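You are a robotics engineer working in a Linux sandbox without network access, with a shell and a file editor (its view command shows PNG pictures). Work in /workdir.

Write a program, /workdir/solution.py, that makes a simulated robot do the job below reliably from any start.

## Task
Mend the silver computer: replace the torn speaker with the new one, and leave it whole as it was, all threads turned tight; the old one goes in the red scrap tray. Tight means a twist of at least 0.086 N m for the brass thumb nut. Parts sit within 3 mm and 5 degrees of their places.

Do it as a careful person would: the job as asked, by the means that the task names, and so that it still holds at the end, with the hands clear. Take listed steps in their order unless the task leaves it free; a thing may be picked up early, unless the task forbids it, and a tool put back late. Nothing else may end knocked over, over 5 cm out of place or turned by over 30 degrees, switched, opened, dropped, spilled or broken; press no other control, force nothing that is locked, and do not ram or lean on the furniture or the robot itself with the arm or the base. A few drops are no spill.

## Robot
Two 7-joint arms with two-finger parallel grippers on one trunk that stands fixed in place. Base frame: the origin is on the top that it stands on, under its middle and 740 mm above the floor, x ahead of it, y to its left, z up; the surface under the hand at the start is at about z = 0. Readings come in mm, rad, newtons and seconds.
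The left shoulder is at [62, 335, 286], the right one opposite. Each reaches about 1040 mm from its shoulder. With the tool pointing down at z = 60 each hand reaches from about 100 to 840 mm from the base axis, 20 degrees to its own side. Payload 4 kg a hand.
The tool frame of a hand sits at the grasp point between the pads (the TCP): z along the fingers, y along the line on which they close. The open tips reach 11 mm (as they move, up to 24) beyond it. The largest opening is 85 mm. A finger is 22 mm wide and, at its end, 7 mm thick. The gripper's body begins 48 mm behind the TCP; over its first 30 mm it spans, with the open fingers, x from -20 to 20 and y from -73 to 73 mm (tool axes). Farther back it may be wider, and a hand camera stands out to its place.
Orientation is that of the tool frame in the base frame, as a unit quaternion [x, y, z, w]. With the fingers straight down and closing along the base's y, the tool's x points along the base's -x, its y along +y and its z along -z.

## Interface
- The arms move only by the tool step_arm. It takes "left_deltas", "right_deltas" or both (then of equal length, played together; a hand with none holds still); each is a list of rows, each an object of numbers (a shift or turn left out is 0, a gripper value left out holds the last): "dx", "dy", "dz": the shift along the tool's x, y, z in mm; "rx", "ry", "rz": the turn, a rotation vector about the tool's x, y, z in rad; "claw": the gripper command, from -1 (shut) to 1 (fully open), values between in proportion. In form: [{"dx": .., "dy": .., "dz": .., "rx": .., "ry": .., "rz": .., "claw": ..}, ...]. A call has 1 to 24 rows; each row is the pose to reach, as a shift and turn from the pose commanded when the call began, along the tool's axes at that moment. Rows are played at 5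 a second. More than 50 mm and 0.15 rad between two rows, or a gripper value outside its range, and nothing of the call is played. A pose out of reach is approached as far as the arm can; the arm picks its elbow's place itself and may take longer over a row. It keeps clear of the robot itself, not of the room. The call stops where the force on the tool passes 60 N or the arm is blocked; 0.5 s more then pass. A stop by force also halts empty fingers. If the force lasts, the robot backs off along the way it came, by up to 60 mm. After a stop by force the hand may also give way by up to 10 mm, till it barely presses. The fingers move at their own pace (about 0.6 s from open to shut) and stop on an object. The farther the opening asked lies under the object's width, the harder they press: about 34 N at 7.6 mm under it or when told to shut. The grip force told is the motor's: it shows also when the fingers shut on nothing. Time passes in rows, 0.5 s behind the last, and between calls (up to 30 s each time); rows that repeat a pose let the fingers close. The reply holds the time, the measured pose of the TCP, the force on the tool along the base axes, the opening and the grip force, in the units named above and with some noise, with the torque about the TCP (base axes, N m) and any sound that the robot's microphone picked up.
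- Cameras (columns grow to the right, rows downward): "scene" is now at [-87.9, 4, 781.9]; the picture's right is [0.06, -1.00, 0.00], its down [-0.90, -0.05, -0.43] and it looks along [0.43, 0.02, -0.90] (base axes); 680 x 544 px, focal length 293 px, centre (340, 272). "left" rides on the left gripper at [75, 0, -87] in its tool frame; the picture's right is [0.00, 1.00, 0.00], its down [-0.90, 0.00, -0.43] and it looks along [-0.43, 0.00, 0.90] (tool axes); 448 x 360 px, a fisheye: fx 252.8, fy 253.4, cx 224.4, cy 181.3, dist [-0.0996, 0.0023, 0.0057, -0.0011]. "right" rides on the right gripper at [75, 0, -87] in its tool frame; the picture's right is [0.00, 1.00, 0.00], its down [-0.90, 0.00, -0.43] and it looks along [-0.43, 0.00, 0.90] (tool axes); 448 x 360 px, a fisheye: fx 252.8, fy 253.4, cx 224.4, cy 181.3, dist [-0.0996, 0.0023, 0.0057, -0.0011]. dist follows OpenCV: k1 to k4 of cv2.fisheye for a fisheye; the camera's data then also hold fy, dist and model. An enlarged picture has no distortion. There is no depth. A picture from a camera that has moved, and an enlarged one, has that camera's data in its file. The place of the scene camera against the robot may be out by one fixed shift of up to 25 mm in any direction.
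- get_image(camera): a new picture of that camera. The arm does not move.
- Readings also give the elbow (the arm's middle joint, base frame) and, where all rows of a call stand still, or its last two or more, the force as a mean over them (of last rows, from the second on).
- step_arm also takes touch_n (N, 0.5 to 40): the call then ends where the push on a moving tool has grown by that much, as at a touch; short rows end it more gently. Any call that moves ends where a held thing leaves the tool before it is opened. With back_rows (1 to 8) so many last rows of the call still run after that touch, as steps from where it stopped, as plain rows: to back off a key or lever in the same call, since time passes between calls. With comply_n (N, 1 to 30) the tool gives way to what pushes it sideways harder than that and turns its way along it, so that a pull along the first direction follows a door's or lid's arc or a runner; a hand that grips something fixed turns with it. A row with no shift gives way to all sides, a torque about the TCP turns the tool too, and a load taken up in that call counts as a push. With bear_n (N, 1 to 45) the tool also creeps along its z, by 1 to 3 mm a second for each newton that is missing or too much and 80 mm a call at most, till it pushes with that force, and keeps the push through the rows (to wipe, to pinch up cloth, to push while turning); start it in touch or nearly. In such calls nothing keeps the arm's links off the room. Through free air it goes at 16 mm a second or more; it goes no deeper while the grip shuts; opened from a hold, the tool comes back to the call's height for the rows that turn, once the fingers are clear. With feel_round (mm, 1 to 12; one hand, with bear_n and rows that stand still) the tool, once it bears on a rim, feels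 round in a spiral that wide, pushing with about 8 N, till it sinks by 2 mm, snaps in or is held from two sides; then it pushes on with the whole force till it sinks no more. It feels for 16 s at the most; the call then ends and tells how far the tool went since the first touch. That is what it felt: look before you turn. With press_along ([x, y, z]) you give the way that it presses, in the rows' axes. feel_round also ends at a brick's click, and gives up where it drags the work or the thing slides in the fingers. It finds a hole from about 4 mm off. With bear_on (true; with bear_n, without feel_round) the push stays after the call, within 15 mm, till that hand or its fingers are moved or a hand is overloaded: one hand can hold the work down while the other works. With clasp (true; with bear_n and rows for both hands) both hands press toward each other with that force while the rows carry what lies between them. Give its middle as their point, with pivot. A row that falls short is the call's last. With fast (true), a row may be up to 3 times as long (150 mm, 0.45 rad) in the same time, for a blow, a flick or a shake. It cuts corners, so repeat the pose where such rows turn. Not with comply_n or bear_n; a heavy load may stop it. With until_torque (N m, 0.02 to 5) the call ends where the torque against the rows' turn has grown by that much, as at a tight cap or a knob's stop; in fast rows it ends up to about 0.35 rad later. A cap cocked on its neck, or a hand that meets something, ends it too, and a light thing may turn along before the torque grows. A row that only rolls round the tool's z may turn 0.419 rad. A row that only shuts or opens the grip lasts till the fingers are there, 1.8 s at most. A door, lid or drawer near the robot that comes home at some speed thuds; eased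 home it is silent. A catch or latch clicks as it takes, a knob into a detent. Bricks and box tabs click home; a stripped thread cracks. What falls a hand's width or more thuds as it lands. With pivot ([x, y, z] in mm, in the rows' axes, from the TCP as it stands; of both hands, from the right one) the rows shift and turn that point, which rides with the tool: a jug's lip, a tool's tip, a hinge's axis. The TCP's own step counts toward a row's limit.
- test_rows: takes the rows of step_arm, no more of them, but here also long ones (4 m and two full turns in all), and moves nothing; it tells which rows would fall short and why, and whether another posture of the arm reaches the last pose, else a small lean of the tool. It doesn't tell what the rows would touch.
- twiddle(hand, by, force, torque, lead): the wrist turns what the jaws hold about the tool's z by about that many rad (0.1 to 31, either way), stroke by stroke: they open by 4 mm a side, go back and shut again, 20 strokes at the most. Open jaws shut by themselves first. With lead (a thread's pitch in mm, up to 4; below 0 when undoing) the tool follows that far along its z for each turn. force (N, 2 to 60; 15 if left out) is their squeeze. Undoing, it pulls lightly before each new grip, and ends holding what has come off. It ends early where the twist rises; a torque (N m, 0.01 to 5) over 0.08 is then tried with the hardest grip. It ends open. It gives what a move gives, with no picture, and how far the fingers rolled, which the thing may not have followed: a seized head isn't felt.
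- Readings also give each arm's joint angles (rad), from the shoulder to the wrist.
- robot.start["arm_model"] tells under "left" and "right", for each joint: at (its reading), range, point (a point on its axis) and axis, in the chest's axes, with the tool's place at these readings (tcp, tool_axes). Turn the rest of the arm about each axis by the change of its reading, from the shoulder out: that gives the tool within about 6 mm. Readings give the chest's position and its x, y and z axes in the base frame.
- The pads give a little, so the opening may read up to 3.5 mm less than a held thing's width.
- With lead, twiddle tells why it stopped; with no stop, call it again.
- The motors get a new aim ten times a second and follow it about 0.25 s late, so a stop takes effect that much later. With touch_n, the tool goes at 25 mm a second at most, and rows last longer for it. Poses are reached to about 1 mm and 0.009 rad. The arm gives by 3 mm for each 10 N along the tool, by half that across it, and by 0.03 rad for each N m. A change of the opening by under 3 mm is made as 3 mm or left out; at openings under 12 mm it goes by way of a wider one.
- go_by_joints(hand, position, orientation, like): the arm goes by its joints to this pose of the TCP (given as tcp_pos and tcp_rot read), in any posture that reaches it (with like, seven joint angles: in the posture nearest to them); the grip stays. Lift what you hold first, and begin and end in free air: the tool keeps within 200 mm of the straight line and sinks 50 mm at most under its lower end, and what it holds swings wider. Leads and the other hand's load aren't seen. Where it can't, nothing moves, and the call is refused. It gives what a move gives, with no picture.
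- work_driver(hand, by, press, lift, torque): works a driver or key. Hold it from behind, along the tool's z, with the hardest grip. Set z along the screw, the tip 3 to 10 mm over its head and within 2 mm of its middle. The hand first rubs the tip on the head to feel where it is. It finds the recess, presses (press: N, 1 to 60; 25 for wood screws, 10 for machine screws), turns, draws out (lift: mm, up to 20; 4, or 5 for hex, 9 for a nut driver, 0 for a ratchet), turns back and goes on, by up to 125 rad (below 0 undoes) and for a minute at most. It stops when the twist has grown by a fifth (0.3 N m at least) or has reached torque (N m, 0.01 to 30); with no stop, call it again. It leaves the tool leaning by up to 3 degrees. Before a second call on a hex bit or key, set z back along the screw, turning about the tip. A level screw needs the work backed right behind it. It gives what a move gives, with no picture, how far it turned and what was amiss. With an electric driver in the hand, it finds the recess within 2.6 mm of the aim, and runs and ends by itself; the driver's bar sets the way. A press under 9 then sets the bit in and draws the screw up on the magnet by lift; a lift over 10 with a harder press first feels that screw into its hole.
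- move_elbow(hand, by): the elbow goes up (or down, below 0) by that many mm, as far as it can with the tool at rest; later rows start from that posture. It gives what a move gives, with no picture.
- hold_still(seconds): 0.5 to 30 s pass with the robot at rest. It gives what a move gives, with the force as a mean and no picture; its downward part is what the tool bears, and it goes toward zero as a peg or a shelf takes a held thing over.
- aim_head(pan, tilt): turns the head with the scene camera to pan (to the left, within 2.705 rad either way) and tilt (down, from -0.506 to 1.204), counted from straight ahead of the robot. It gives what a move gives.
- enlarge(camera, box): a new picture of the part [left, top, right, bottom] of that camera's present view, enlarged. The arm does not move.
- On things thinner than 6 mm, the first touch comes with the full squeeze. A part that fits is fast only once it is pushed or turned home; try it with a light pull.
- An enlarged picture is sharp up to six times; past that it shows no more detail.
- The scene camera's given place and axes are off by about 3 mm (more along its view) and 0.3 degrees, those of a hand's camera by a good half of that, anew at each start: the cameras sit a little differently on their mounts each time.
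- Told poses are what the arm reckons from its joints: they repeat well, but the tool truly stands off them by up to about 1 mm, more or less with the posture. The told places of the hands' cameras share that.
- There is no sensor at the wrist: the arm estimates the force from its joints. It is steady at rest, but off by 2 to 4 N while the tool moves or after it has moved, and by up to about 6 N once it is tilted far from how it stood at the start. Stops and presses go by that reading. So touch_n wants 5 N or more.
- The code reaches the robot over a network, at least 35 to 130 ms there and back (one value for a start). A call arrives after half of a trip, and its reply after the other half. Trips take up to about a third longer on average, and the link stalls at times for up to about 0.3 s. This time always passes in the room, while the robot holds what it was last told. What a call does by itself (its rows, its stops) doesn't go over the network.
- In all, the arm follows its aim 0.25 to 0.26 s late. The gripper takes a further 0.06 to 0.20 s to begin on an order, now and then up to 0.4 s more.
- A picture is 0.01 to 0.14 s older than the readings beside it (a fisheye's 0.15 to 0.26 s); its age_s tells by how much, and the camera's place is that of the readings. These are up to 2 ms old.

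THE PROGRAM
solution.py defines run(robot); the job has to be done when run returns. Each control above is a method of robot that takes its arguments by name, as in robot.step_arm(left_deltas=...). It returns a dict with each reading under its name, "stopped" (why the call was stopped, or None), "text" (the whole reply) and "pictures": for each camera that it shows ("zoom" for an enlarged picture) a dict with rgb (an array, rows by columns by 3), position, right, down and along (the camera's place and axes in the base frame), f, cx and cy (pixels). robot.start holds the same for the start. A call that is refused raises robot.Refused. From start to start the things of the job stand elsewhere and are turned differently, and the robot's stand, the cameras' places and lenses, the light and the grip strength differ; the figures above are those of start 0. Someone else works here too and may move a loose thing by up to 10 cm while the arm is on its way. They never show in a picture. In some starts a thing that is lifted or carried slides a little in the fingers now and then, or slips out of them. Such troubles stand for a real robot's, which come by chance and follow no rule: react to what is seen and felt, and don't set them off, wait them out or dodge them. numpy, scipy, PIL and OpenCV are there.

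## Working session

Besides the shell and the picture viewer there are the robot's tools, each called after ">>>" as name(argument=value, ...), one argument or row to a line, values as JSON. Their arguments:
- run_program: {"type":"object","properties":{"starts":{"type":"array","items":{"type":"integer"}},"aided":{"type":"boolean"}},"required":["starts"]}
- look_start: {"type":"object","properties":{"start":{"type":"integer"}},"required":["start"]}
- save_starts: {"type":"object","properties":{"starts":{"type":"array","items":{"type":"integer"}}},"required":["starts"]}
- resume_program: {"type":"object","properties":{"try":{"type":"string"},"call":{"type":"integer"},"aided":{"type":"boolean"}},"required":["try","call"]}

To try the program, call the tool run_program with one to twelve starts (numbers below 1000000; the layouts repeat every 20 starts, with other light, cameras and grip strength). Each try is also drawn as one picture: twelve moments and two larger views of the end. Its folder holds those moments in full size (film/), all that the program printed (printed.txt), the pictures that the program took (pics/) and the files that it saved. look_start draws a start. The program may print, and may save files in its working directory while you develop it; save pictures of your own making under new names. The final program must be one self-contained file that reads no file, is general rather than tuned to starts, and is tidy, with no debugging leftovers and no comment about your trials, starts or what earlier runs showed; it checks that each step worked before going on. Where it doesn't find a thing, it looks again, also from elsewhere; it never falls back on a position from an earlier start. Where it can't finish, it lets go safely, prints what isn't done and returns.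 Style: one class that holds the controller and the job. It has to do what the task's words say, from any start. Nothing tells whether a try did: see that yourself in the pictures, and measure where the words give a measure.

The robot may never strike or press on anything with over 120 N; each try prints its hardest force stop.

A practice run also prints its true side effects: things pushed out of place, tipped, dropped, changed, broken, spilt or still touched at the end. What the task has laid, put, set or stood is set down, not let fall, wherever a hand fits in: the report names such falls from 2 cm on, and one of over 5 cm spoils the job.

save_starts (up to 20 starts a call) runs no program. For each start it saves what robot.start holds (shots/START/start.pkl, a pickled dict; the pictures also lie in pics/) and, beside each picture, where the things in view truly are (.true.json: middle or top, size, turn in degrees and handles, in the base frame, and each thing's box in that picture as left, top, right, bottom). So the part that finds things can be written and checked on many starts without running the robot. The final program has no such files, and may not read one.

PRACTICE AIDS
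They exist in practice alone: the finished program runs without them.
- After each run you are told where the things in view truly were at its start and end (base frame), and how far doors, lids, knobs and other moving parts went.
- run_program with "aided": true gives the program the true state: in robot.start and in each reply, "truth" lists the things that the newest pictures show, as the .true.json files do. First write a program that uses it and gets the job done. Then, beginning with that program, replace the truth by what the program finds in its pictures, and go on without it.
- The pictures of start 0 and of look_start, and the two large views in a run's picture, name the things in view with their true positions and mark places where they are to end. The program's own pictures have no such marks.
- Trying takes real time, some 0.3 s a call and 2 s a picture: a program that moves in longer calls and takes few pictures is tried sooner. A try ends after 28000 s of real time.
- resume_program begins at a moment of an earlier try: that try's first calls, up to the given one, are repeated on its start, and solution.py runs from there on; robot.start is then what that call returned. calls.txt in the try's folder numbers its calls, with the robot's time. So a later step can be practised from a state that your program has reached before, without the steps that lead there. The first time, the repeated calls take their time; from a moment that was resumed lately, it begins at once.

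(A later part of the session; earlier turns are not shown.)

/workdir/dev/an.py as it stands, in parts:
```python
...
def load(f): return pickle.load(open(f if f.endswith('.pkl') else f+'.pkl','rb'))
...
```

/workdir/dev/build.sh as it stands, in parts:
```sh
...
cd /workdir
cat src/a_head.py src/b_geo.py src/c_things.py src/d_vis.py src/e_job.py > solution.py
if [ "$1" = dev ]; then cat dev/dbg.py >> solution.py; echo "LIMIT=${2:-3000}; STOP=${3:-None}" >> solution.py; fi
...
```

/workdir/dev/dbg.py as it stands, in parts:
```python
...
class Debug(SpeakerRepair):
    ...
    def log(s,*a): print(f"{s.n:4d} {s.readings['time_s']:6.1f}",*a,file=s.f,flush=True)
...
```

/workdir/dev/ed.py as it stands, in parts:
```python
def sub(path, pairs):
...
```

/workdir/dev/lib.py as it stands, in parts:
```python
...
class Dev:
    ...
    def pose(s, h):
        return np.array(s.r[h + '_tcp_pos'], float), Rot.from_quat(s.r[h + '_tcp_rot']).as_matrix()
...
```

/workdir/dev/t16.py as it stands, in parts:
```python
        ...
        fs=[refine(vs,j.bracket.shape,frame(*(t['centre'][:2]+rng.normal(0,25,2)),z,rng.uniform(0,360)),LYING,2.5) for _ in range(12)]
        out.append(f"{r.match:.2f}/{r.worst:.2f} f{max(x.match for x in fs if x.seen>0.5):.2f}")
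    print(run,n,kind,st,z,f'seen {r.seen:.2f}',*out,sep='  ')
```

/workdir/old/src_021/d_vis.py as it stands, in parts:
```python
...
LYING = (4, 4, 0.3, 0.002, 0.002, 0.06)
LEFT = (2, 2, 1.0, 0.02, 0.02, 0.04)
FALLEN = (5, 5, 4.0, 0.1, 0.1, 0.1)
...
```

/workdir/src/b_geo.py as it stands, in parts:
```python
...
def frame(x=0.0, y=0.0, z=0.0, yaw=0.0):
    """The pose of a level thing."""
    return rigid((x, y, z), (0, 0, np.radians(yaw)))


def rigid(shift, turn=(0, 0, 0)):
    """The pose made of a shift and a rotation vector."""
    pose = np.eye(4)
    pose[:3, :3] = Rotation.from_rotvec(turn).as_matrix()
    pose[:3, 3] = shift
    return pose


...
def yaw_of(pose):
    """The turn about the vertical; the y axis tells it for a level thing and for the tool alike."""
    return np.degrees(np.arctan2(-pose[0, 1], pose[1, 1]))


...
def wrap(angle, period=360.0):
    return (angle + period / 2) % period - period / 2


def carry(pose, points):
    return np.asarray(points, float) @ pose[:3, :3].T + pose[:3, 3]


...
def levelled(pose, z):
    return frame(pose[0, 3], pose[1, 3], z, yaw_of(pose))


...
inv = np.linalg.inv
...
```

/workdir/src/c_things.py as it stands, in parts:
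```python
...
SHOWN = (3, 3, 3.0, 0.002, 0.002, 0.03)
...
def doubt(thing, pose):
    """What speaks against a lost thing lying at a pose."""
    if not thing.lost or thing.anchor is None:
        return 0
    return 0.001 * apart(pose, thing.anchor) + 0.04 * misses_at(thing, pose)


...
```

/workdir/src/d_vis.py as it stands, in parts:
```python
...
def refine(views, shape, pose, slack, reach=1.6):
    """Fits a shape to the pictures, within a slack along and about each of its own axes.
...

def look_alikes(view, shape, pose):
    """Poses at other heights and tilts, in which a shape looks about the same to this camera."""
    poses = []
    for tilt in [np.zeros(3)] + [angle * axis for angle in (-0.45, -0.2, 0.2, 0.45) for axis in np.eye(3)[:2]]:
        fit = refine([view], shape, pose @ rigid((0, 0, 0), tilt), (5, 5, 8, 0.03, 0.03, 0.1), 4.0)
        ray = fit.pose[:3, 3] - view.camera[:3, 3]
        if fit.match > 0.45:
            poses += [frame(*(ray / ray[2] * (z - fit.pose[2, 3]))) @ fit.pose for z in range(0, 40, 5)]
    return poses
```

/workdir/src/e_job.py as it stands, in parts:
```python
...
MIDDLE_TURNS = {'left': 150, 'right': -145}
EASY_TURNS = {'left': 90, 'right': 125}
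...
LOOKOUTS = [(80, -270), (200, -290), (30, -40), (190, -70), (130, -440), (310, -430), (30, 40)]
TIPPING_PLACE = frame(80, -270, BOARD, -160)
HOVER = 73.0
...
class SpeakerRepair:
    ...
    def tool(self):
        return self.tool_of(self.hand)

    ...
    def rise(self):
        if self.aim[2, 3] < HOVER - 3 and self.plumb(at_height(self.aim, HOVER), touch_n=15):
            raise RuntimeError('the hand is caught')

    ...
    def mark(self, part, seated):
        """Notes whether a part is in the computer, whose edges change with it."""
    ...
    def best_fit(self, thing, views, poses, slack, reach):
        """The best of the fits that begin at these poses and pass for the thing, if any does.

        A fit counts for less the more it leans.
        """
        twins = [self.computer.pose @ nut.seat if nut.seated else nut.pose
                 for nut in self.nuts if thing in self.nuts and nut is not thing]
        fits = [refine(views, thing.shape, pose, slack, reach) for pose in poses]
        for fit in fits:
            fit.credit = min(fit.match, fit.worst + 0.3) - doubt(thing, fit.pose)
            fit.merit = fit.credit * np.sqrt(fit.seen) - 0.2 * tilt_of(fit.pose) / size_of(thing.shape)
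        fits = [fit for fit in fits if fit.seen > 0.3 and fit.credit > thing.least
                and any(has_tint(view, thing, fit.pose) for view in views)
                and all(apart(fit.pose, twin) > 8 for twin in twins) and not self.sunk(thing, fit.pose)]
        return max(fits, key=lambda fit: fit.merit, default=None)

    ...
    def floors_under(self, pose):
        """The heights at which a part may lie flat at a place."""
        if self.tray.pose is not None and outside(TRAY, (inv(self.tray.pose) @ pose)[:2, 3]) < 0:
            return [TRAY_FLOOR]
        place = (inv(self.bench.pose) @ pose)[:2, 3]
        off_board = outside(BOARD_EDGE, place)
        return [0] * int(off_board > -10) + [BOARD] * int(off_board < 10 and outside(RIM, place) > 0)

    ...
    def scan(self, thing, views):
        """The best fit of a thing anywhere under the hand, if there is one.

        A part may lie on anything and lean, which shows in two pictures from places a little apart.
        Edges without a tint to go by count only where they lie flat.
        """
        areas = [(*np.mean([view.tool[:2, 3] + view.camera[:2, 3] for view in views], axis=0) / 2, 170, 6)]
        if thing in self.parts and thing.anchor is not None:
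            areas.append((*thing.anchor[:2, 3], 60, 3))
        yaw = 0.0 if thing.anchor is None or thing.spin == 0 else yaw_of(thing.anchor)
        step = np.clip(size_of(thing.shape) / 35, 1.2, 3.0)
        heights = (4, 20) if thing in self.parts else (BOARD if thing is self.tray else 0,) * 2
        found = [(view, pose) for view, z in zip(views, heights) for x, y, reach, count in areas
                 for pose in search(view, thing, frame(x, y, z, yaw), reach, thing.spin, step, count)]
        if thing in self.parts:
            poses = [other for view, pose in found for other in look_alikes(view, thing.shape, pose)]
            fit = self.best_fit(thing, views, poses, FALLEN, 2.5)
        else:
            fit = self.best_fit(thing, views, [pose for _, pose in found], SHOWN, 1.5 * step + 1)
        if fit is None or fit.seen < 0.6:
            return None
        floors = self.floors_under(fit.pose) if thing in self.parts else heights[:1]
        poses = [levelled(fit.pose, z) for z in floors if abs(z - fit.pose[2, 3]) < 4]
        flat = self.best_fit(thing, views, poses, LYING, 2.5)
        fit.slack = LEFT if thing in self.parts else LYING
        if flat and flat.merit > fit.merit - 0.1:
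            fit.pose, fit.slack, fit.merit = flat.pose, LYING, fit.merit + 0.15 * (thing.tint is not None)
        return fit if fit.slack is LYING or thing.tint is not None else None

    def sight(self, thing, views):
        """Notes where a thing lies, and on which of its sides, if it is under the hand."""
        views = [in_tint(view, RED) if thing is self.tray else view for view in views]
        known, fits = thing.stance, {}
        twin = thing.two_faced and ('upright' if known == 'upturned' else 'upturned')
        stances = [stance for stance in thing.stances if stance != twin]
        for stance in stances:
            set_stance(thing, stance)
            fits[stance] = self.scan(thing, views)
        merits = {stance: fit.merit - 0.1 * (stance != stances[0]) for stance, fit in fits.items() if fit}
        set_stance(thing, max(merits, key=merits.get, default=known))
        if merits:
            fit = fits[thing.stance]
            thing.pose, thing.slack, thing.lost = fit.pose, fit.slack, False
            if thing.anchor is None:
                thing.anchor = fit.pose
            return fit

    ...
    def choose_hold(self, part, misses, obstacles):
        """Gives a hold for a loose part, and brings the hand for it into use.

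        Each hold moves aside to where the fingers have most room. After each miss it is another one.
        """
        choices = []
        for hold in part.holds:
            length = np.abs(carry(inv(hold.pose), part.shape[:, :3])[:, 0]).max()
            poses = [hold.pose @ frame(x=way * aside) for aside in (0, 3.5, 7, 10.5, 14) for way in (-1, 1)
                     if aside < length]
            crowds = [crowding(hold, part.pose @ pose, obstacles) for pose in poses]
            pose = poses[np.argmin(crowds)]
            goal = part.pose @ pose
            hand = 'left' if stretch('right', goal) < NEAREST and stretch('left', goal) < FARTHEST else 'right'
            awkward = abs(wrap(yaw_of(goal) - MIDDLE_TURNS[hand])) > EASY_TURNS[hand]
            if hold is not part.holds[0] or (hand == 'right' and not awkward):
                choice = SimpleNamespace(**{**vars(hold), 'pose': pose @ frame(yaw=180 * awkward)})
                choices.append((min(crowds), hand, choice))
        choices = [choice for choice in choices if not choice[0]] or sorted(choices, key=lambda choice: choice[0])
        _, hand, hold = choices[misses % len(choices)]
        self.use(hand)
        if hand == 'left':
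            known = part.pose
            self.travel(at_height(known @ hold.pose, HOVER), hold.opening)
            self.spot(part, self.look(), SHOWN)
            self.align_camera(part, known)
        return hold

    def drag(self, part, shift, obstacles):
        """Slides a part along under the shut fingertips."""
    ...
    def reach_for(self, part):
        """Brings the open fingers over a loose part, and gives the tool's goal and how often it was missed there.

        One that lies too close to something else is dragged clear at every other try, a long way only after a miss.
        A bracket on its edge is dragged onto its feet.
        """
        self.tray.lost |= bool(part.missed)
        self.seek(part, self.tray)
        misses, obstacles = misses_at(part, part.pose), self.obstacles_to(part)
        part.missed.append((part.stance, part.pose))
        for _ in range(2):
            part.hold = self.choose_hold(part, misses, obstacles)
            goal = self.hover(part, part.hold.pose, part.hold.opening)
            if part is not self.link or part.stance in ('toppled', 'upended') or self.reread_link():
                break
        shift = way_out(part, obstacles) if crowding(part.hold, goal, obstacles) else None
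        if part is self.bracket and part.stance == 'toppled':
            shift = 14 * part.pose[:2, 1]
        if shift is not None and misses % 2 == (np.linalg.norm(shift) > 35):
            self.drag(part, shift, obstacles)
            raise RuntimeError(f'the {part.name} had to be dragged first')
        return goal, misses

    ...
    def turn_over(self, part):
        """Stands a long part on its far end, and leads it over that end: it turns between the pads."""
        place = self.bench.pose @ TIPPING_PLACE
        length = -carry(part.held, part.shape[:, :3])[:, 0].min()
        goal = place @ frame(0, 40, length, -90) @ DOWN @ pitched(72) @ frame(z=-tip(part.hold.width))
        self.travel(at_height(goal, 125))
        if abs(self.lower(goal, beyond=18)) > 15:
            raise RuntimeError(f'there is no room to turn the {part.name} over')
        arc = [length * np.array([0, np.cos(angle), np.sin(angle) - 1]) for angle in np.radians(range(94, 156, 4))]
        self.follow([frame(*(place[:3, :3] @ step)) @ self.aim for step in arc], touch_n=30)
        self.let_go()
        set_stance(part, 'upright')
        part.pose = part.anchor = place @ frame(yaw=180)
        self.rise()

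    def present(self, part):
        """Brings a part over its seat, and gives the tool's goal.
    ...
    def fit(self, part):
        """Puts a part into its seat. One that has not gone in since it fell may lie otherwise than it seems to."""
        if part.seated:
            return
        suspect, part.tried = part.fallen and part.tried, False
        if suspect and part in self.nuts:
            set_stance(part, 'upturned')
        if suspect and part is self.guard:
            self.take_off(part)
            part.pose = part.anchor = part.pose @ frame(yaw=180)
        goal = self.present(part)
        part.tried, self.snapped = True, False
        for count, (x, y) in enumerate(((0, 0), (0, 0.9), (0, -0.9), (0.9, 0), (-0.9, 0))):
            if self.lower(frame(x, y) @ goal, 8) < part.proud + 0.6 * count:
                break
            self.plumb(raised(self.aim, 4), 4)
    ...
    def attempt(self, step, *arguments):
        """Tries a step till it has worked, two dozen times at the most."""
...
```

```bash
cd /workdir; sed -i 's/max(x.match for x in fs if x.seen>0.5)/max([0]+[x.match for x in fs if x.seen>0.5])/' dev/t16.py; python3 dev/t16.py | grep -v "035_start137" | cut -c1-170
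```

```text
282 213
035_start123 25 sight tilted 10 [455.0, -182.0, 26.0] ('(457.98,-180.89,22.44 yaw 1.89 tilt 10.79)', 0.81)
035_start123 26 spot tilted 10 [450.0, -181.0, 26.0] ('(450.00,-181.06,19.75 yaw 1.74 tilt 10.01)', 0.84)
035_start123 28 sight tilted 10 [449.0, -180.0, 26.0] ('(449.51,-179.62,19.80 yaw -1.94 tilt 10.58)', 0.83)
035_start123 29 spot tilted 10 [449.0, -180.0, 26.0] ('(449.64,-179.90,20.46 yaw -1.95 tilt 9.75)', 0.88)
035_start131 22 sight tilted 14 [305.0, -40.0, 26.0] ('(305.33,-40.13,2.47 yaw -9.57 tilt 10.76)', 0.68)
035_start131 23 spot tilted 13 [297.0, -45.0, 24.0] None
035_start131 25 sight tilted 13 [294.0, -49.0, 24.0] ('(294.68,-51.24,12.86 yaw -26.63 tilt 7.00)', 0.74)
035_start131 26 spot tilted 13 [294.0, -49.0, 24.0] ('(293.42,-49.65,11.95 yaw -25.88 tilt 7.33)', 0.83)
035_start132 22 sight tilted 10 [371.0, -131.0, 26.0] ('(370.81,-131.27,21.58 yaw 0.02 tilt 9.51)', 0.7)
035_start132 23 spot tilted 10 [372.0, -131.0, 26.0] ('(371.14,-131.12,21.08 yaw 0.03 tilt 9.70)', 0.85)
035_start140 26 sight tilted 13 [350.0, -30.0, 25.0] ('(349.94,-29.60,21.13 yaw 1.04 tilt 16.38)', 0.73)
035_start140 27 spot tilted 13 [350.0, -30.0, 25.0] ('(350.88,-29.61,22.82 yaw 1.24 tilt 17.39)', 0.66)
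036_start143  21  sight  upright  8.0  seen 1.00  0.68/0.64 f0.28  0.72/0.69 f0.22  0.73/0.69 f0.35
036_start143  22  spot  upright  8.0  seen 1.00  0.84/0.82 f0.27  0.85/0.82 f0.32  0.86/0.83 f0.33
036_start145  24  sight  toppled  8.0  seen 1.00  0.65/0.56 f0.17  0.65/0.56 f0.29  0.66/0.62 f0.44
036_start145  26  sight  toppled  8.0  seen 1.00  0.65/0.64 f0.49  0.67/0.65 f0.27  0.67/0.66 f0.33
036_start145  27  spot  toppled  8.0  seen 1.00  0.57/0.55 f0.49  0.68/0.67 f0.26  0.71/0.69 f0.36
036_start145  29  sight  toppled  8.0  seen 1.00  0.79/0.68 f0.35  0.78/0.68 f0.47  0.78/0.68 f0.36
036_start145  30  spot  toppled  8.0  seen 1.00  0.48/0.47 f0.23  0.49/0.39 f0.46  0.53/0.51 f0.44
036_start145  32  sight  toppled  8.0  seen 1.00  0.71/0.65 f0.26  0.72/0.68 f0.31  0.73/0.68 f0.55
036_start145  34  sight  toppled  8.0  seen 1.00  0.65/0.65 f0.15  0.66/0.65 f0.20  0.66/0.65 f0.28
036_start145  36  sight  toppled  8.0  seen 1.00  0.65/0.65 f0.31  0.64/0.63 f0.29  0.67/0.66 f0.32
036_start145  38  sight  toppled  8.0  seen 1.00  0.67/0.65 f0.20  0.66/0.65 f0.22  0.67/0.66 f0.36
036_start145  40  sight  toppled  8.0  seen 1.00  0.48/0.35 f0.16  0.57/0.56 f0.49  0.56/0.56 f0.30
036_start148  21  sight  upturned  8.0  seen 1.00  0.70/0.56 f0.22  0.74/0.59 f0.32  0.75/0.59 f0.21
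036_start148  22  spot  upturned  8.0  seen 1.00  0.62/0.58 f0.22  0.67/0.58 f0.33  0.68/0.58 f0.28
036_start148  24  sight  upright  8.0  seen 1.00  0.51/0.47 f0.21  0.51/0.47 f0.17  0.53/0.48 f0.20
036_start148  25  spot  upright  8.0  seen 0.62  0.72/0.69 f0.47  0.72/0.69 f0.18  0.72/0.69 f0.31
036_start148  27  sight  upright  8.0  seen 1.00  0.57/0.52 f0.58  0.59/0.54 f0.26  0.60/0.55 f0.22
036_start148  28  spot  upright  8.0  seen 1.00  0.83/0.81 f0.11  0.85/0.83 f0.19  0.85/0.83 f0.43
036_start148  33  sight  upturned  8.0  seen 1.00  0.72/0.58 f0.14  0.77/0.60 f0.25  0.80/0.59 f0.26
036_start148  34  spot  upturned  8.0  seen 1.00  0.79/0.50 f0.21  0.79/0.50 f0.25  0.79/0.50 f0.26
036_start148  36  sight  upright  8.0  seen 1.00  0.59/0.55 f0.26  0.61/0.56 f0.23  0.61/0.55 f0.27
036_start148  37  spot  upright  8.0  seen 1.00  0.54/0.53 f0.22  0.59/0.56 f0.35  0.61/0.57 f0.36
036_start151  21  sight  upturned  8.0  seen 1.00  0.75/0.70 f0.20  0.80/0.71 f0.27  0.80/0.71 f0.20
036_start151  22  spot  upturned  8.0  seen 1.00  0.87/0.68 f0.39  0.87/0.68 f0.24  0.87/0.68 f0.28
036_start151  24  sight  upright  8.0  seen 1.00  0.47/0.42 f0.15  0.50/0.44 f0.18  0.52/0.46 f0.22
036_start151  25  spot  upright  8.0  seen 1.00  0.80/0.76 f0.17  0.80/0.76 f0.30  0.80/0.76 f0.31
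```

```bash
cd /workdir; cp -r src old/src_036; cat > /tmp/p.py <<'E'
exec(open('dev/ed.py').read())
sub('src/e_job.py',[
("""        A fit counts for less the more it leans.
        \"\"\"
""","""        A fit counts for less the more it leans. The bracket hardly shows against the board: where
        it lies flat fewer of its edges will do, if they are of all directions.
        \"\"\"
        allowance = 0.12 * (thing is self.bracket and slack is LYING)
"""),
("fit.credit = min(fit.match, fit.worst + 0.3) - doubt(thing, fit.pose)",
 "fit.credit = min(fit.match + allowance, fit.worst + 0.3 - allowance) - doubt(thing, fit.pose)"),
(("""        if thing in self.parts:
            poses = [other for view""","""    def sight(self"""),
"""        if thing in self.parts:
            poses = [other for view, pose in found for other in look_alikes(view, thing.shape, pose)]
            fit = self.best_fit(thing, views, poses, FALLEN, 2.5)
            poses = [along_sight(view, pose, z) for view, pose in found for z in self.floors_under(pose)]
        else:
            fit, poses = self.best_fit(thing, views, [pose for _, pose in found], SHOWN, 1.5 * step + 1), []
        if fit:
            floors = self.floors_under(fit.pose) if thing in self.parts else heights[:1]
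            poses += [levelled(fit.pose, z) for z in floors if abs(z - fit.pose[2, 3]) < 4]
        flat = self.best_fit(thing, views, poses, LYING, 2.5)
        if flat and flat.seen > 0.6 and (fit is None or flat.merit > fit.merit - 0.1):
            flat.slack, flat.merit = LYING, flat.merit + 0.15 * (thing.tint is not None)
            return flat
        if fit and fit.seen > 0.6 and (thing.tint is not None or thing not in self.parts):
            fit.slack = LEFT if thing in self.parts else LYING
            return fit

    def sight(self"""),
("""            awkward = abs(wrap(yaw_of(goal) - MIDDLE_TURNS[hand])) > EASY_TURNS[hand]
            if hold is not part.holds[0] or (hand == 'right' and not awkward):
""","""            awkward = abs(wrap(yaw_of(goal) - MIDDLE_TURNS[hand])) > EASY_TURNS[hand]
            near_wall = carry(inv(self.bench.pose) @ goal, WRIST)[1] < WALL_SIDE
            if hold is not part.holds[0] or (hand == 'right' and not awkward and not near_wall):
"""),
("""TIPPING_PLACE = """,
"""WRIST, WALL_SIDE = (0, 0, -310), -530
TIPPING_PLACE = """),
("""        part.missed.append((part.stance, part.pose))
        for _ in range(2):""","""        part.missed.append((part.stance, part.pose))
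        if part is self.bracket and part.stance == 'toppled':
            self.drag(part, 14 * part.pose[:2, 1], obstacles)
            raise RuntimeError('the bracket had to be tipped onto its feet')
        for _ in range(2):"""),
("""        if part is self.bracket and part.stance == 'toppled':
            shift = 14 * part.pose[:2, 1]
""",""),
("""        part.pose = part.anchor = place @ frame(yaw=180)
        self.rise()
""","""        part.pose = part.anchor = place @ frame(yaw=180)
        self.rise()
        self.aim = self.tool
"""),
("        if suspect and part is self.guard:","        if suspect and part is self.guard and part.stance == 'upright':"),
])
sub('src/d_vis.py',[
(("def look_alikes(","    return poses"),'''def along_sight(view, pose, z):
    """A pose, moved along the camera's line of sight to a height."""
    ray = pose[:3, 3] - view.camera[:3, 3]
    return frame(*(ray / ray[2] * (z - pose[2, 3]))) @ pose


def look_alikes(view, shape, pose):
    """Poses at other heights and tilts, in which a shape looks about the same to this camera."""
    tilts = [np.zeros(3)] + [angle * axis for angle in (-0.45, -0.2, 0.2, 0.45) for axis in np.eye(3)[:2]]
    fits = [refine([view], shape, pose @ rigid((0, 0, 0), tilt), (5, 5, 8, 0.03, 0.03, 0.1), 4.0) for tilt in tilts]
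    return [along_sight(view, fit.pose, z) for fit in fits if fit.match > 0.45 for z in range(0, 40, 5)]
#CUT''')])
E
cat dev/ed.py; python3 /tmp/p.py; tail -18 src/d_vis.py; grep -n "def scan" -A36 src/e_job.py
```

```text
def sub(path, pairs):
    s=open(path).read()
    for a,b in pairs:
        if isinstance(a,tuple):
            assert s.count(a[0])==1,(path,a[0],s.count(a[0]))
            i=s.index(a[0]); j=s.index(a[1],i+1) if a[1] else len(s); s=s[:i]+b+s[j:]
        else:
            assert s.count(a)==1,(path,a,s.count(a))
            s=s.replace(a,b)
    open(path,'w').write(s)
    shares = np.linalg.solve(shown.T @ shown + 2 * np.eye(2), matched.T @ matched + np.eye(2))
    return SimpleNamespace(pose=pose, seen=max(edges.in_sight.mean() for edges in measured),
                           match=len(matched) / max(1, len(shown)), worst=np.linalg.eigvals(shares).real.min())


def along_sight(view, pose, z):
    """A pose, moved along the camera's line of sight to a height."""
    ray = pose[:3, 3] - view.camera[:3, 3]
    return frame(*(ray / ray[2] * (z - pose[2, 3]))) @ pose


def look_alikes(view, shape, pose):
    """Poses at other heights and tilts, in which a shape looks about the same to this camera."""
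    tilts = [np.zeros(3)] + [angle * axis for angle in (-0.45, -0.2, 0.2, 0.45) for axis in np.eye(3)[:2]]
    fits = [refine([view], shape, pose @ rigid((0, 0, 0), tilt), (5, 5, 8, 0.03, 0.03, 0.1), 4.0) for tilt in tilts]
    return [along_sight(view, fit.pose, z) for fit in fits if fit.match > 0.45 for z in range(0, 40, 5)]
#CUT    return poses

287:    def scan(self, thing, views):
288-        """The best fit of a thing anywhere under the hand, if there is one.
289-
290-        A part may lie on anything and lean, which shows in two pictures from places a little apart.
291-        Edges without a tint to go by count only where they lie flat.
292-        """
293-        areas = [(*np.mean([view.tool[:2, 3] + view.camera[:2, 3] for view in views], axis=0) / 2, 170, 6)]
294-        if thing in self.parts and thing.anchor is not None:
295-            areas.append((*thing.anchor[:2, 3], 60, 3))
296-        yaw = 0.0 if thing.anchor is None or thing.spin == 0 else yaw_of(thing.anchor)
297-        step = np.clip(size_of(thing.shape) / 35, 1.2, 3.0)
298-        heights = (4, 20) if thing in self.parts else (BOARD if thing is self.tray else 0,) * 2
299-        found = [(view, pose) for view, z in zip(views, heights) for x, y, reach, count in areas
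300-                 for pose in search(view, thing, frame(x, y, z, yaw), reach, thing.spin, step, count)]
301-        if thing in self.parts:
302-            poses = [other for view, pose in found for other in look_alikes(view, thing.shape, pose)]
303-            fit = self.best_fit(thing, views, poses, FALLEN, 2.5)
304-            poses = [along_sight(view, pose, z) for view, pose in found for z in self.floors_under(pose)]
305-        else:
306-            fit, poses = self.best_fit(thing, views, [pose for _, pose in found], SHOWN, 1.5 * step + 1), []
307-        if fit:
308-            floors = self.floors_under(fit.pose) if thing in self.parts else heights[:1]
309-            poses += [levelled(fit.pose, z) for z in floors if abs(z - fit.pose[2, 3]) < 4]
310-        flat = self.best_fit(thing, views, poses, LYING, 2.5)
311-        if flat and flat.seen > 0.6 and (fit is None or flat.merit > fit.merit - 0.1):
312-            flat.slack, flat.merit = LYING, flat.merit + 0.15 * (thing.tint is not None)
313-            return flat
314-        if fit and fit.seen > 0.6 and (thing.tint is not None or thing not in self.parts):
315-            fit.slack = LEFT if thing in self.parts else LYING
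316-            return fit
317-
318-    def sight(self    def sight(self, thing, views):
319-        """Notes where a thing lies, and on which of its sides, if it is under the hand."""
320-        views = [in_tint(view, RED) if thing is self.tray else view for view in views]
321-        known, fits = thing.stance, {}
322-        twin = thing.two_faced and ('upright' if known == 'upturned' else 'upturned')
323-        stances = [stance for stance in thing.stances if stance != twin]
```

```bash
cd /workdir; sed -i 's/^    def sight(self    def sight(self/    def sight(self/' src/e_job.py; sed -i '/^#CUT/d' src/d_vis.py; tail -4 src/d_vis.py | cat -A | cut -c1-80; time python3 dev/t9.py =bracket 036_start143 036_start145 036_start148 036_start151 2>&1 | cut -c1-220
```

```text
    tilts = [np.zeros(3)] + [angle * axis for angle in (-0.45, -0.2, 0.2, 0.45) 
    fits = [refine([view], shape, pose @ rigid((0, 0, 0), tilt), (5, 5, 8, 0.03,
    return [along_sight(view, fit.pose, z) for fit in fits if fit.match > 0.45 f
$
036_143 v21 bracket old (343,-72,7.9 y103 t0) new upright(343,-72,7.9 y103 t0) m0.69 w0.65 [([343.0, -72.0, 13.0], 0, [8.0, 17.0])] 33s
036_145 v18 bracket old (297,20,28.2 y1 t3) new upright(297,20,28.2 y1 t3) m0.85 w0.83 [([297.0, 19.0, 34.0], 3, [26.0, 41.0])] 41s
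036_145 v24 bracket old None new toppled(331,-177,8.1 y-87 t0) m0.68 w0.59 [([330.0, -177.0, 15.0], 95, [8.0, 22.0])] 28s
036_145 v26 bracket old (256,-44,22.1 y-1 t25) new toppled(331,-177,8.1 y-86 t0) m0.65 w0.65 [([330.0, -177.0, 15.0], 95, [8.0, 22.0])] 27s
036_145 v29 bracket old (331,-177,8.1 y-88 t0) new upright(247,-35,25.7 y0 t12) m0.67 w0.50 [([330.0, -177.0, 15.0], 95, [8.0, 22.0])] 25s
036_145 v32 bracket old None new toppled(331,-177,8.1 y-88 t0) m0.70 w0.65 [([330.0, -177.0, 15.0], 95, [8.0, 22.0])] 24s
036_145 v34 bracket old (337,-181,3.3 y90 t31) new upright(273,-45,25.8 y1 t28) m0.75 w0.43 [([330.0, -177.0, 15.0], 95, [8.0, 22.0])] 24s
036_145 v36 bracket old None new toppled(331,-176,8.1 y-86 t0) m0.66 w0.65 [([330.0, -177.0, 15.0], 95, [8.0, 22.0])] 29s
036_145 v38 bracket old None new toppled(331,-177,8.1 y-86 t0) m0.65 w0.65 [([330.0, -177.0, 15.0], 95, [8.0, 22.0])] 27s
036_145 v40 bracket old (339,-178,17.3 y94 t16) new upright(339,-178,17.4 y94 t16) m0.62 w0.46 [([330.0, -177.0, 15.0], 95, [8.0, 22.0])] 34s
036_148 v21 bracket old (326,-127,8.1 y109 t0) new upturned(326,-127,8.1 y-71 t0) m0.71 w0.58 [([327.0, -126.0, 13.0], 180, [8.0, 17.0])] 33s
036_148 v24 bracket old (316,-104,5.4 y-69 t30) new upright(317,-103,7.9 y-71 t0) m0.51 w0.48 [([318.0, -103.0, 13.0], 0, [8.0, 17.0])] 28s
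036_148 v27 bracket old (316,-103,3.1 y109 t8) new upright(317,-103,8.0 y-71 t0) m0.57 w0.52 [([318.0, -103.0, 13.0], 0, [8.0, 17.0])] 29s
036_148 v33 bracket old (324,-125,8.0 y-71 t0) new upright(324,-125,8.1 y109 t0) m0.61 w0.49 [([325.0, -125.0, 13.0], 180, [8.0, 17.0])] 32s
036_148 v36 bracket old (322,-119,7.9 y-70 t0) new upright(322,-119,7.9 y-70 t0) m0.60 w0.55 [([323.0, -119.0, 13.0], 0, [8.0, 17.0])] 28s
036_151 v21 bracket old (276,-80,8.0 y-70 t0) new upturned(276,-80,8.0 y-70 t0) m0.75 w0.69 [([276.0, -80.0, 13.0], 180, [8.0, 17.0])] 28s
036_151 v24 bracket old (274,-71,8.7 y110 t3) new upright(274,-71,8.0 y110 t0) m0.52 w0.50 [([273.0, -70.0, 13.0], 0, [8.0, 17.0])] 26s
real	4m13.068s
user	8m8.632s
sys	0m4.434s
```

```bash
cd /workdir; cat dev/exp.sh; cat dev/build.sh; cat > dev/e21.py <<'E'

def run(robot):
    l = robot.get_image(camera='left')['pictures']['left']
    r = robot.get_image(camera='right')
    robot.start = {**robot.start, **robot.hold_still(seconds=0.5), 'pictures': {'left': l, 'right': r['pictures']['right']}}
    d = Debug(robot)
    d.hand = 'right'; d.aim = d.tool
    at = frame(*d.tool[:2, 3], 30)
    fails=[0]
    def go(step,*a):
        fails[0]=0
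        def counted(*b):
            try: step(*b)
            except (RuntimeError,d.robot.Refused):
                fails[0]+=1
                if fails[0]>6: raise SystemExit
                raise
        counted.__name__=step.__name__
        if not d.attempt(counted,*a): raise SystemExit
    try:
        for p in (*d.nuts, d.bracket): d.mark(p, False)
        go(d.survey)
        for p in d.nuts: p.pose = d.bench.pose @ p.park; p.lost = False
        d.new.pose = d.bench.pose @ frame(185, -271, 12); d.new.lost = False
        d.bracket.anchor = d.bracket.pose = at; d.bracket.lost = True
        go(d.seek, d.tray); go(d.fit, d.bracket); go(d.clear_hands); print('finished')
    except SystemExit: pass
E
dev/exp.sh e21 1100; sed -n 178,186p runs/036_start145/calls.txt | cut -c1-200
```

```text
#!/bin/bash
cd /workdir; dev/build.sh dev ${2:-900} "'exp'" >/dev/null; cat dev/$1.py >> solution.py; python3 -m pyflakes solution.py 2>/dev/null; python3 -c "import ast;ast.parse(open('solution.py').read())"
#!/bin/bash
# build.sh [dev [limit [stop]]]
cd /workdir
cat src/a_head.py src/b_geo.py src/c_things.py src/d_vis.py src/e_job.py > solution.py
if [ "$1" = dev ]; then cat dev/dbg.py >> solution.py; echo "LIMIT=${2:-3000}; STOP=${3:-None}" >> solution.py; fi
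python3 -m pyflakes solution.py 2>/dev/null; python3 -c "import ast;ast.parse(open('solution.py').read())"; wc -l solution.py
178 413.0 s step_arm
179 415.4 s step_arm
180 419.1 s step_arm
181 420.1 s step_arm
182 421.9 s step_arm
183 424.9 s step_arm
184 429.9 s step_arm
185 430.8 s step_arm
186 432.8 s step_arm
```

>>> resume_program(
  try="036_start145",
  call=184,
  aided=true,
)

```text
start 145: the program ran to its end; ended at 601 s after 63 calls; force stops 0; side effects: none; picture: runs/037_start145/film.png
truly, at the start (base frame, mm): new speaker middle [249.0, -177.0, 14.0], turned -71.0 degrees; speaker bracket middle [251.0, 80.0, 30.0], turned -90.0 degrees; brass thumb nut middle [203.0, 80.0, 33.0], turned -90.0 degrees; brass thumb nut middle [299.0, 80.0, 33.0], turned -90.0 degrees; green speaker guard middle [266.0, 11.0, 23.0], turned -90.0 degrees; white speaker link middle [287.0, 133.0, 30.0], turned -90.0 degrees; torn speaker middle [253.0, 65.0, 20.0], turned -90.0 degrees; red scrap tray top [436.0, -191.0, 12.0], turned -90.0 degrees; red scrap tray middle [436.0, -191.0, 18.0], turned -90.0 degrees; speaker leaflet middle [623.0, 106.0, 133.0], turned -90.0 degrees; silver computer middle [309.0, 139.0, 22.0], turned -90.0 degrees; repair work board middle [351.0, 109.0, 4.0], turned -90.0 degrees
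truly, at the end (base frame, mm): new speaker middle [439.0, -190.0, 18.0], turned -89.0 degrees; speaker bracket middle [330.0, -177.0, 15.0], turned -177.0 degrees; brass thumb nut middle [451.0, -397.0, 5.0], turned -157.0 degrees; green speaker guard middle [266.0, 11.0, 23.0], turned -90.0 degrees; white speaker link middle [287.0, 133.0, 30.0], turned -90.0 degrees; torn speaker middle [253.0, 65.0, 20.0], turned -90.0 degrees; red scrap tray top [438.0, -191.0, 12.0], turned -89.0 degrees; red scrap tray middle [438.0, -191.0, 18.0], turned -89.0 degrees; repair work board middle [351.0, 109.0, 4.0], turned -90.0 degrees; purple cloth middle [375.0, 660.0, 14.0], its own corners [[257.0, 711.0, 12.0], [280.0, 602.0, 1.0], [426.0, 562.0, 1.0], [464.0, 771.0, 1.0]], 34% lying open; silver computer middle [309.0, 139.0, 22.0], turned -90.0 degrees; speaker leaflet middle [623.0, 106.0, 133.0], turned -90.0 degrees
Trouble: the bracket had to be tipped onto its feet.
Trouble: the bracket is not where it was.
Trouble: the right hand was stopped on its way.
Trouble: the right hand was stopped on its way.
Trouble: the right hand was stopped on its way.
Trouble: the right hand was stopped on its way.
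```

```bash
cd /workdir; cat runs/037_start145/log.txt | tail -62 | cut -c1-330
```

```text
   7  446.6     step_ right_d=22 (234.6,80.3,84.2 y-158.4 t0.2) F [-2.1, 0.0, -1.0] o 84.7 sw-8 ey-94 J78,35,15,105,-13,42,-33 
   8  448.1     step_ right_d=5 (230.2,79.7,84.9 y-179.9 t0.2) F [-3.1, 0.9, -3.0] o 84.7 sw-12 ey-88 J82,35,21,105,-18,42,-51 
   9  448.1 v3 spot computer (251.4,80.4,-0.2 y0.1 t0.1) seen 0.95 match 0.86 TRUE (251.0,80.0,0.0 y-0.0 t0.0) tilt 0 ERR 0.4 0.4 -0.2 0.1
  10  451.9     step_ right_d=15 (251.2,60.1,85.0 y-90.0 t0.4) F [-3.8, 0.9, -1.2] o 84.7 sw3 ey-127 J61,34,-4,106,4,40,23 
  11  451.9 v4 spot computer (250.9,80.6,0.2 y0.1 t0.0) seen 0.97 match 0.79 TRUE (251.0,80.0,0.0 y-0.0 t0.0) tilt 0 ERR -0.1 0.6 0.2 0.1
  11  451.9 ===== seek scrap tray real 17
  12  454.1     step_ right_d=6 (251.4,60.2,85.5 y30.3 t0.2) F [-2.3, 0.1, -0.4] o 84.7 sw44 ey-190 J27,50,-60,105,52,58,100 
  13  456.6     move_ hand=right by=300 (251.1,60.0,84.8 y29.9 t0.2) F [-3.0, -0.3, -2.1] o 84.7 sw7 ey-135 J57,34,-10,106,9,40,138 right hand out of reach, approached as far as the arm can: row 1
  14  458.7     step_ right_d=6 (250.7,60.8,85.4 y-90.2 t0.2) F [-2.5, 2.0, -1.7] o 84.7 sw-50 ey-5 J105,52,70,108,-56,63,77 
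  15  461.3     step_ right_d=10 (295.7,-154.5,171.2 y-90.0 t0.2) F [-2.7, -0.1, -2.1] o 84.7 sw-38 ey-118 J101,30,89,127,-35,58,99 
  17  463.1     step_ right_d=6 (366.9,-224.7,169.8 y-90.0 t0.2) F [-4.1, 1.6, -0.3] o 84.7 sw-35 ey-127 J76,29,80,122,-34,58,113 
  18  463.1 v6 sight scrap tray (437.8,-189.9,8.0 y0.5 t0.0) seen 0.97 match 0.99 TRUE (438.0,-191.0,8.0 y1.0 t0.0) tilt 0 ERR -0.2 1.1 0.0 -0.5
  18  463.1       cpu 0.7
  18  463.1 ===== fit bracket real 26
  19  465.8     step_ right_d=7 (261.5,-140.3,169.4 y-90.0 t0.5) F [-2.2, 0.8, -2.2] o 84.7 sw-39 ey-129 J111,29,94,130,-36,57,94 
  21  467.9     step_ right_d=6 (331.1,-210.5,170.4 y-89.8 t0.3) F [-3.8, 0.7, -2.3] o 84.7 sw-34 ey-135 J87,27,85,126,-33,56,108 
  22  467.9 v8 sight bracket NOT FOUND TRUE (330.0,-177.0,8.0 y-87.0 t0.0) tilt 95 ERR -33.7 21.6 19.5 87.0
  22  467.9       cpu 21.0
  23  490.6     step_ right_d=5 (296.5,-154.4,169.9 y-89.8 t0.3) F [-2.8, -0.8, -1.0] o 84.7 sw-37 ey-121 J100,29,88,127,-35,58,98 
  25  492.5     step_ right_d=6 (366.7,-225.0,170.2 y-89.8 t0.3) F [-4.4, 1.0, -0.6] o 84.7 sw-35 ey-130 J76,29,80,122,-35,58,113 
  26  492.5 v10 sight bracket TOPPLED (330.7,-176.5,8.1 y-87.5 t0.0) seen 1.00 match 0.76 TRUE (330.0,-177.0,8.0 y-87.0 t0.0) tilt 95 ERR 0.7 0.5 -2.4 -0.5
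  26  492.5       cpu 26.6
  26  492.5   DRAG [14.  1.]
  27  522.7     step_ right_d=15 (330.6,-176.1,72.6 y-180.0 t0.2) F [-2.8, -0.3, 0.4] o 0.0 sw-60 ey14 J82,55,86,132,-65,65,43 
  28  523.8     step_ right_d=3 touch_n=8 (331.2,-176.7,57.9 y-180.0 t0.2) F [-1.7, 0.0, 0.5] o 0.0 sw-60 ey18 J80,57,83,132,-68,64,45 
  29  527.0     step_ right_d=12 touch_n=6 (331.9,-176.6,45.7 y-180.0 t0.2) F [-3.8, 0.6, -0.8] o 0.0 sw-59 ey21 J79,58,81,133,-70,63,46 stopped in row 12 (right hand): TOUCH now lies on the row's line, as far along as the tool got
  29  527.0   lower gap -0.0 off [ 1.1 -0.1]
  30  528.3     step_ right_d=4 (344.2,-175.8,47.0 y180.0 t0.3) F [-5.3, 1.8, 8.2] o 0.0 sw-59 ey19 J78,58,81,131,-70,63,45 
  31  530.1     step_ right_d=6 touch_n=15 (344.9,-175.9,72.0 y-180.0 t0.3) F [-3.1, 1.8, -2.6] o 0.0 sw-60 ey13 J80,56,85,130,-65,65,43 
  31  530.1 !!!!! RuntimeError('the bracket had to be tipped onto its feet')
  32  533.6     step_ right_d=15 (261.3,-140.5,169.4 y-90.2 t0.1) F [-1.2, 0.0, -2.8] o 85.1 sw-37 ey-133 J111,28,92,129,-34,57,93 
  34  535.5     step_ right_d=6 (331.2,-210.7,170.0 y-90.3 t0.1) F [-2.5, 0.4, -0.2] o 85.1 sw-32 ey-143 J86,26,84,127,-32,55,106 
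  35  535.5 v12 sight bracket (243.2,-32.2,14.6 y-1.4 t20.8) seen 1.00 match 0.69 TRUE (330.0,-177.0,8.0 y-87.0 t0.0) tilt 95 ERR -87.1 143.3 3.8 85.6
  35  535.5       cpu 23.7
  35  535.5 v12 sight scrap tray (437.9,-190.0,7.9 y0.6 t0.0) seen 0.93 match 1.00 TRUE (438.0,-191.0,8.0 y1.0 t0.0) tilt 0 ERR -0.1 1.0 -0.1 -0.4
  35  535.5       cpu 0.6
  35  535.5   hold right (48.0,0.0,25.0 y-180.0 t0.0) 12.8 misses 0 crowd 13
  36  564.1     step_ right_d=18 (289.4,-43.1,73.0 y178.6 t20.8) F [-2.3, -2.4, 0.0] o 24.4 sw-49 ey-11 J91,48,77,139,-89,63,45 
  37  564.1 v13 spot bracket NOT FOUND TRUE (330.0,-177.0,8.0 y-87.0 t0.0) tilt 95 ERR -87.1 143.3 3.8 85.6
  37  564.1 !!!!! RuntimeError('the bracket is not where it was')
  38  572.0     step_ right_d=9 (289.5,-42.8,72.9 y31.6 t20.8) F [-3.3, 0.1, 0.9] o 24.4 sw14 ey-264 J21,29,-26,137,8,0,160 
  39  572.9     move_ hand=right by=300 (289.5,-42.9,73.1 y31.2 t20.7) F [-3.6, 0.4, 0.4] o 24.4 sw13 ey-264 J21,29,-26,137,7,0,160 right hand out of reach, approached as far as the arm can: row 1
  40  575.8     step_ right_d=9 (288.9,-42.8,73.0 y177.4 t20.6) F [-2.9, -0.1, -1.2] o 24.4 sw12 ey-259 J23,29,-24,137,-93,1,47 
  41  580.4     step_ right_d=18 (261.1,-140.1,169.9 y-89.8 t0.1) F [-2.9, 0.5, -1.2] o 85.1 sw64 ey-427 J-15,50,-100,126,-128,-74,161 
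  43  581.8     step_ right_d=6 (304.2,-183.5,169.9 y-89.7 t0.3) F [-4.3, 0.6, -1.0] o 85.1 sw75 ey-488 J-24,59,-105,125,-124,-83,167 the right forearm leant on something, up to 30 N|stops so far: 1|stopped in row 4 (right hand): the arm was blocked (forearm on something outside); the commanded pose is now the measured one
  44  583.0     move_ hand=right by=300 (304.9,-184.2,170.5 y-89.8 t0.3) F [-3.1, 0.7, -1.3] o 85.1 sw64 ey-487 J-27,51,-99,125,-128,-75,174 right hand out of reach, approached as far as the arm can: row 1|the right forearm leant on something, up to 16 N|stops so far: 1
  44  583.0 !!!!! RuntimeError('the right hand was stopped on its way')
  45  584.6     step_ right_d=5 (261.3,-141.0,169.5 y-89.8 t0.0) F [-2.7, 0.0, -0.5] o 85.1 sw66 ey-426 J-15,52,-101,126,-127,-76,159 stops so far: 1
  47  586.8     step_ right_d=6 (305.0,-172.1,170.2 y-89.6 t0.1) F [-2.4, -1.0, -1.3] o 85.1 sw73 ey-475 J-22,57,-103,124,-124,-82,167 the right forearm leant on something, up to 30 N|stops so far: 2|stopped in row 4 (right hand): the arm was blocked (forearm on something outside); the commanded pose is now the measured one
  48  588.0     move_ hand=right by=300 (305.0,-172.4,170.3 y-89.6 t0.2) F [-3.0, 0.9, -0.8] o 85.1 sw62 ey-473 J-25,50,-98,124,-128,-74,174 right hand out of reach, approached as far as the arm can: row 1|stops so far: 2
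  48  588.0 !!!!! RuntimeError('the right hand was stopped on its way')
  49  589.4     step_ right_d=4 (261.1,-140.5,170.5 y-90.2 t0.0) F [-2.4, -1.2, -1.5] o 85.1 sw65 ey-426 J-15,51,-101,126,-128,-76,160 stops so far: 2
  51  590.8     step_ right_d=6 (308.7,-185.5,172.2 y-89.3 t0.7) F [-3.0, 0.6, -1.2] o 85.1 sw75 ey-488 J-24,59,-106,125,-124,-84,167 the right forearm leant on something, up to 44 N|hardest press of base, trunk or arm so far: 39 N|stops so far: 3|stopped in row 4 (right hand): the arm was blocked (forearm on something outside);
  52  592.1     move_ hand=right by=300 (308.4,-185.9,172.1 y-89.6 t0.7) F [-3.1, -0.5, -0.9] o 85.1 sw65 ey-488 J-27,51,-100,125,-127,-76,174 right hand out of reach, approached as far as the arm can: row 1|the right forearm leant on something, up to 22 N|hardest press of base, trunk or arm so far: 39 N|stops so far: 3
  52  592.1 !!!!! RuntimeError('the right hand was stopped on its way')
  53  593.7     step_ right_d=5 (260.7,-140.8,169.7 y-90.2 t0.2) F [-2.3, -0.5, -2.2] o 85.1 sw67 ey-427 J-15,52,-102,126,-127,-76,159 hardest press of base, trunk or arm so far: 39 N|stops so far: 3
  55  595.1     step_ right_d=6 (308.4,-186.4,172.8 y-89.6 t0.7) F [-2.9, 0.1, -1.3] o 85.1 sw75 ey-488 J-24,58,-105,125,-124,-84,168 the right forearm leant on something, up to 58 N|hardest press of base, trunk or arm so far: 57 N|stops so far: 4|stopped in row 4 (right hand): the arm was blocked (forearm on something outside);
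  56  596.3     move_ hand=right by=300 (308.0,-186.5,172.4 y-89.7 t0.7) F [-3.2, 0.3, -1.0] o 85.1 sw64 ey-487 J-27,51,-99,125,-127,-76,174 right hand out of reach, approached as far as the arm can: row 1|the right forearm leant on something, up to 8 N|hardest press of base, trunk or arm so far: 57 N|stops so far: 4
  56  596.3 !!!!! RuntimeError('the right hand was stopped on its way')
  57  597.9     step_ right_d=5 (260.8,-140.8,169.5 y-89.7 t0.2) F [-2.6, 0.2, -0.9] o 85.1 sw66 ey-426 J-15,52,-102,127,-127,-76,159 hardest press of base, trunk or arm so far: 57 N|stops so far: 4
  59  599.3     step_ right_d=6 (307.7,-186.1,172.8 y-89.0 t1.0) F [-3.5, 1.1, -0.7] o 85.1 sw74 ey-488 J-24,58,-105,125,-124,-84,168 the right forearm leant on something, up to 55 N|hardest press of base, trunk or arm so far: 57 N|stops so far: 5|stopped in row 4 (right hand): the arm was blocked (forearm on something outside);
  60  600.5     move_ hand=right by=300 (307.7,-186.1,172.2 y-89.2 t0.8) F [-1.2, 0.3, -0.6] o 85.1 sw64 ey-488 J-27,50,-100,125,-127,-75,175 right hand out of reach, approached as far as the arm can: row 1|the right forearm leant on something, up to 13 N|hardest press of base, trunk or arm so far: 57 N|stops so far: 5
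```

```bash
cd /workdir; cat > /tmp/j6.py <<'E'
import re,glob
for f in sorted(glob.glob('runs/0[23][0-9]_*/log.txt')):
    if f[5:8]<'026': continue
    v=[(int(m.group(2).split(',')[5]),int(m.group(1))) for m in re.finditer(r'^ *(\d+) .* J([-\d,]+)',open(f).read(),re.M)]
    if v and min(v)[0]<12: print(f,min(v),len(v))
E
python3 /tmp/j6.py; python3 - <<'E'
import pickle,glob
for f in sorted(glob.glob('/workdir/shots/*/start.pkl')):
    s=pickle.load(open(f,'rb')); print(f.split('/')[-2],round(s['left_joint angles'][5],2),round(s['right_joint angles'][5],2),end=' | ')
print([ (j['range']) for j in s['arm_model']['right']['joints']] if 'joints' in s['arm_model']['right'] else s['arm_model']['right'])
E
```

```text
runs/035_start125/log.txt (-14, 198) 332
runs/035_start128/log.txt (-2, 215) 379
runs/035_start131/log.txt (7, 258) 407
runs/035_start134/log.txt (-4, 223) 344
runs/035_start144/log.txt (4, 190) 372
runs/036_start145/log.txt (9, 220) 192
runs/037_start145/log.txt (-84, 51) 41
0 1.42 1.27 | 1 1.62 1.44 | 10 1.28 1.3 | 11 1.28 1.31 | 12 1.25 1.36 | 13 1.34 1.44 | 14 1.24 1.35 | 15 1.24 1.54 | 16 1.51 1.39 | 17 1.67 1.24 | 18 1.43 1.27 | 19 1.44 1.36 | 2 1.38 1.35 | 3 1.33 1.44 | 4 1.26 1.49 | 5 1.33 1.29 | 6 1.28 1.19 | 7 1.6 1.44 | 8 1.59 1.39 | 9 1.6 1.39 | {'at': [0.10088, 0.37856, -0.59254, 1.4371, 0.21118, 1.38911, 2.44154], 'range': [[-3.05433, 3.05433], [-2.19911, 2.19911], [-3.05433, 3.05433], [0.03491, 2.53073], [-3.05433, 3.05433], [-2.04204, 2.04204], [-3.05433, 3.05433]], 'point': [[60.0, -330.0, -128.3], [60.5, -335.3, 0.0], [138.5, -333.9, 195.5], [212.1, -321.1, 392.3], [365.2, -184.3, 356.1], [444.9, -117.2, 337.1], [444.9, -116.9, 169.6]], 'axis': [[0.0, 0.0, 1.0], [-0.1007, 0.9949, 0.0], [-0.3677, -0.0372, -0.9292], [-0.5999, 0.773, 0.2064],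 [-0.7533, -0.6326, 0.18], [-0.6431, 0.7658, 0.0003], [-0.0004, -0.0007, 1.0]], 'slides': [False, False, False, False, False, False, False], 'tcp': [444.9, -116.8, 27.6], 'tool_axes': [[-1.0, 0.0016, -0.0004], [0.0016, 1.0, 0.0007], [0.0004, 0.0007, -1.0]]}
```

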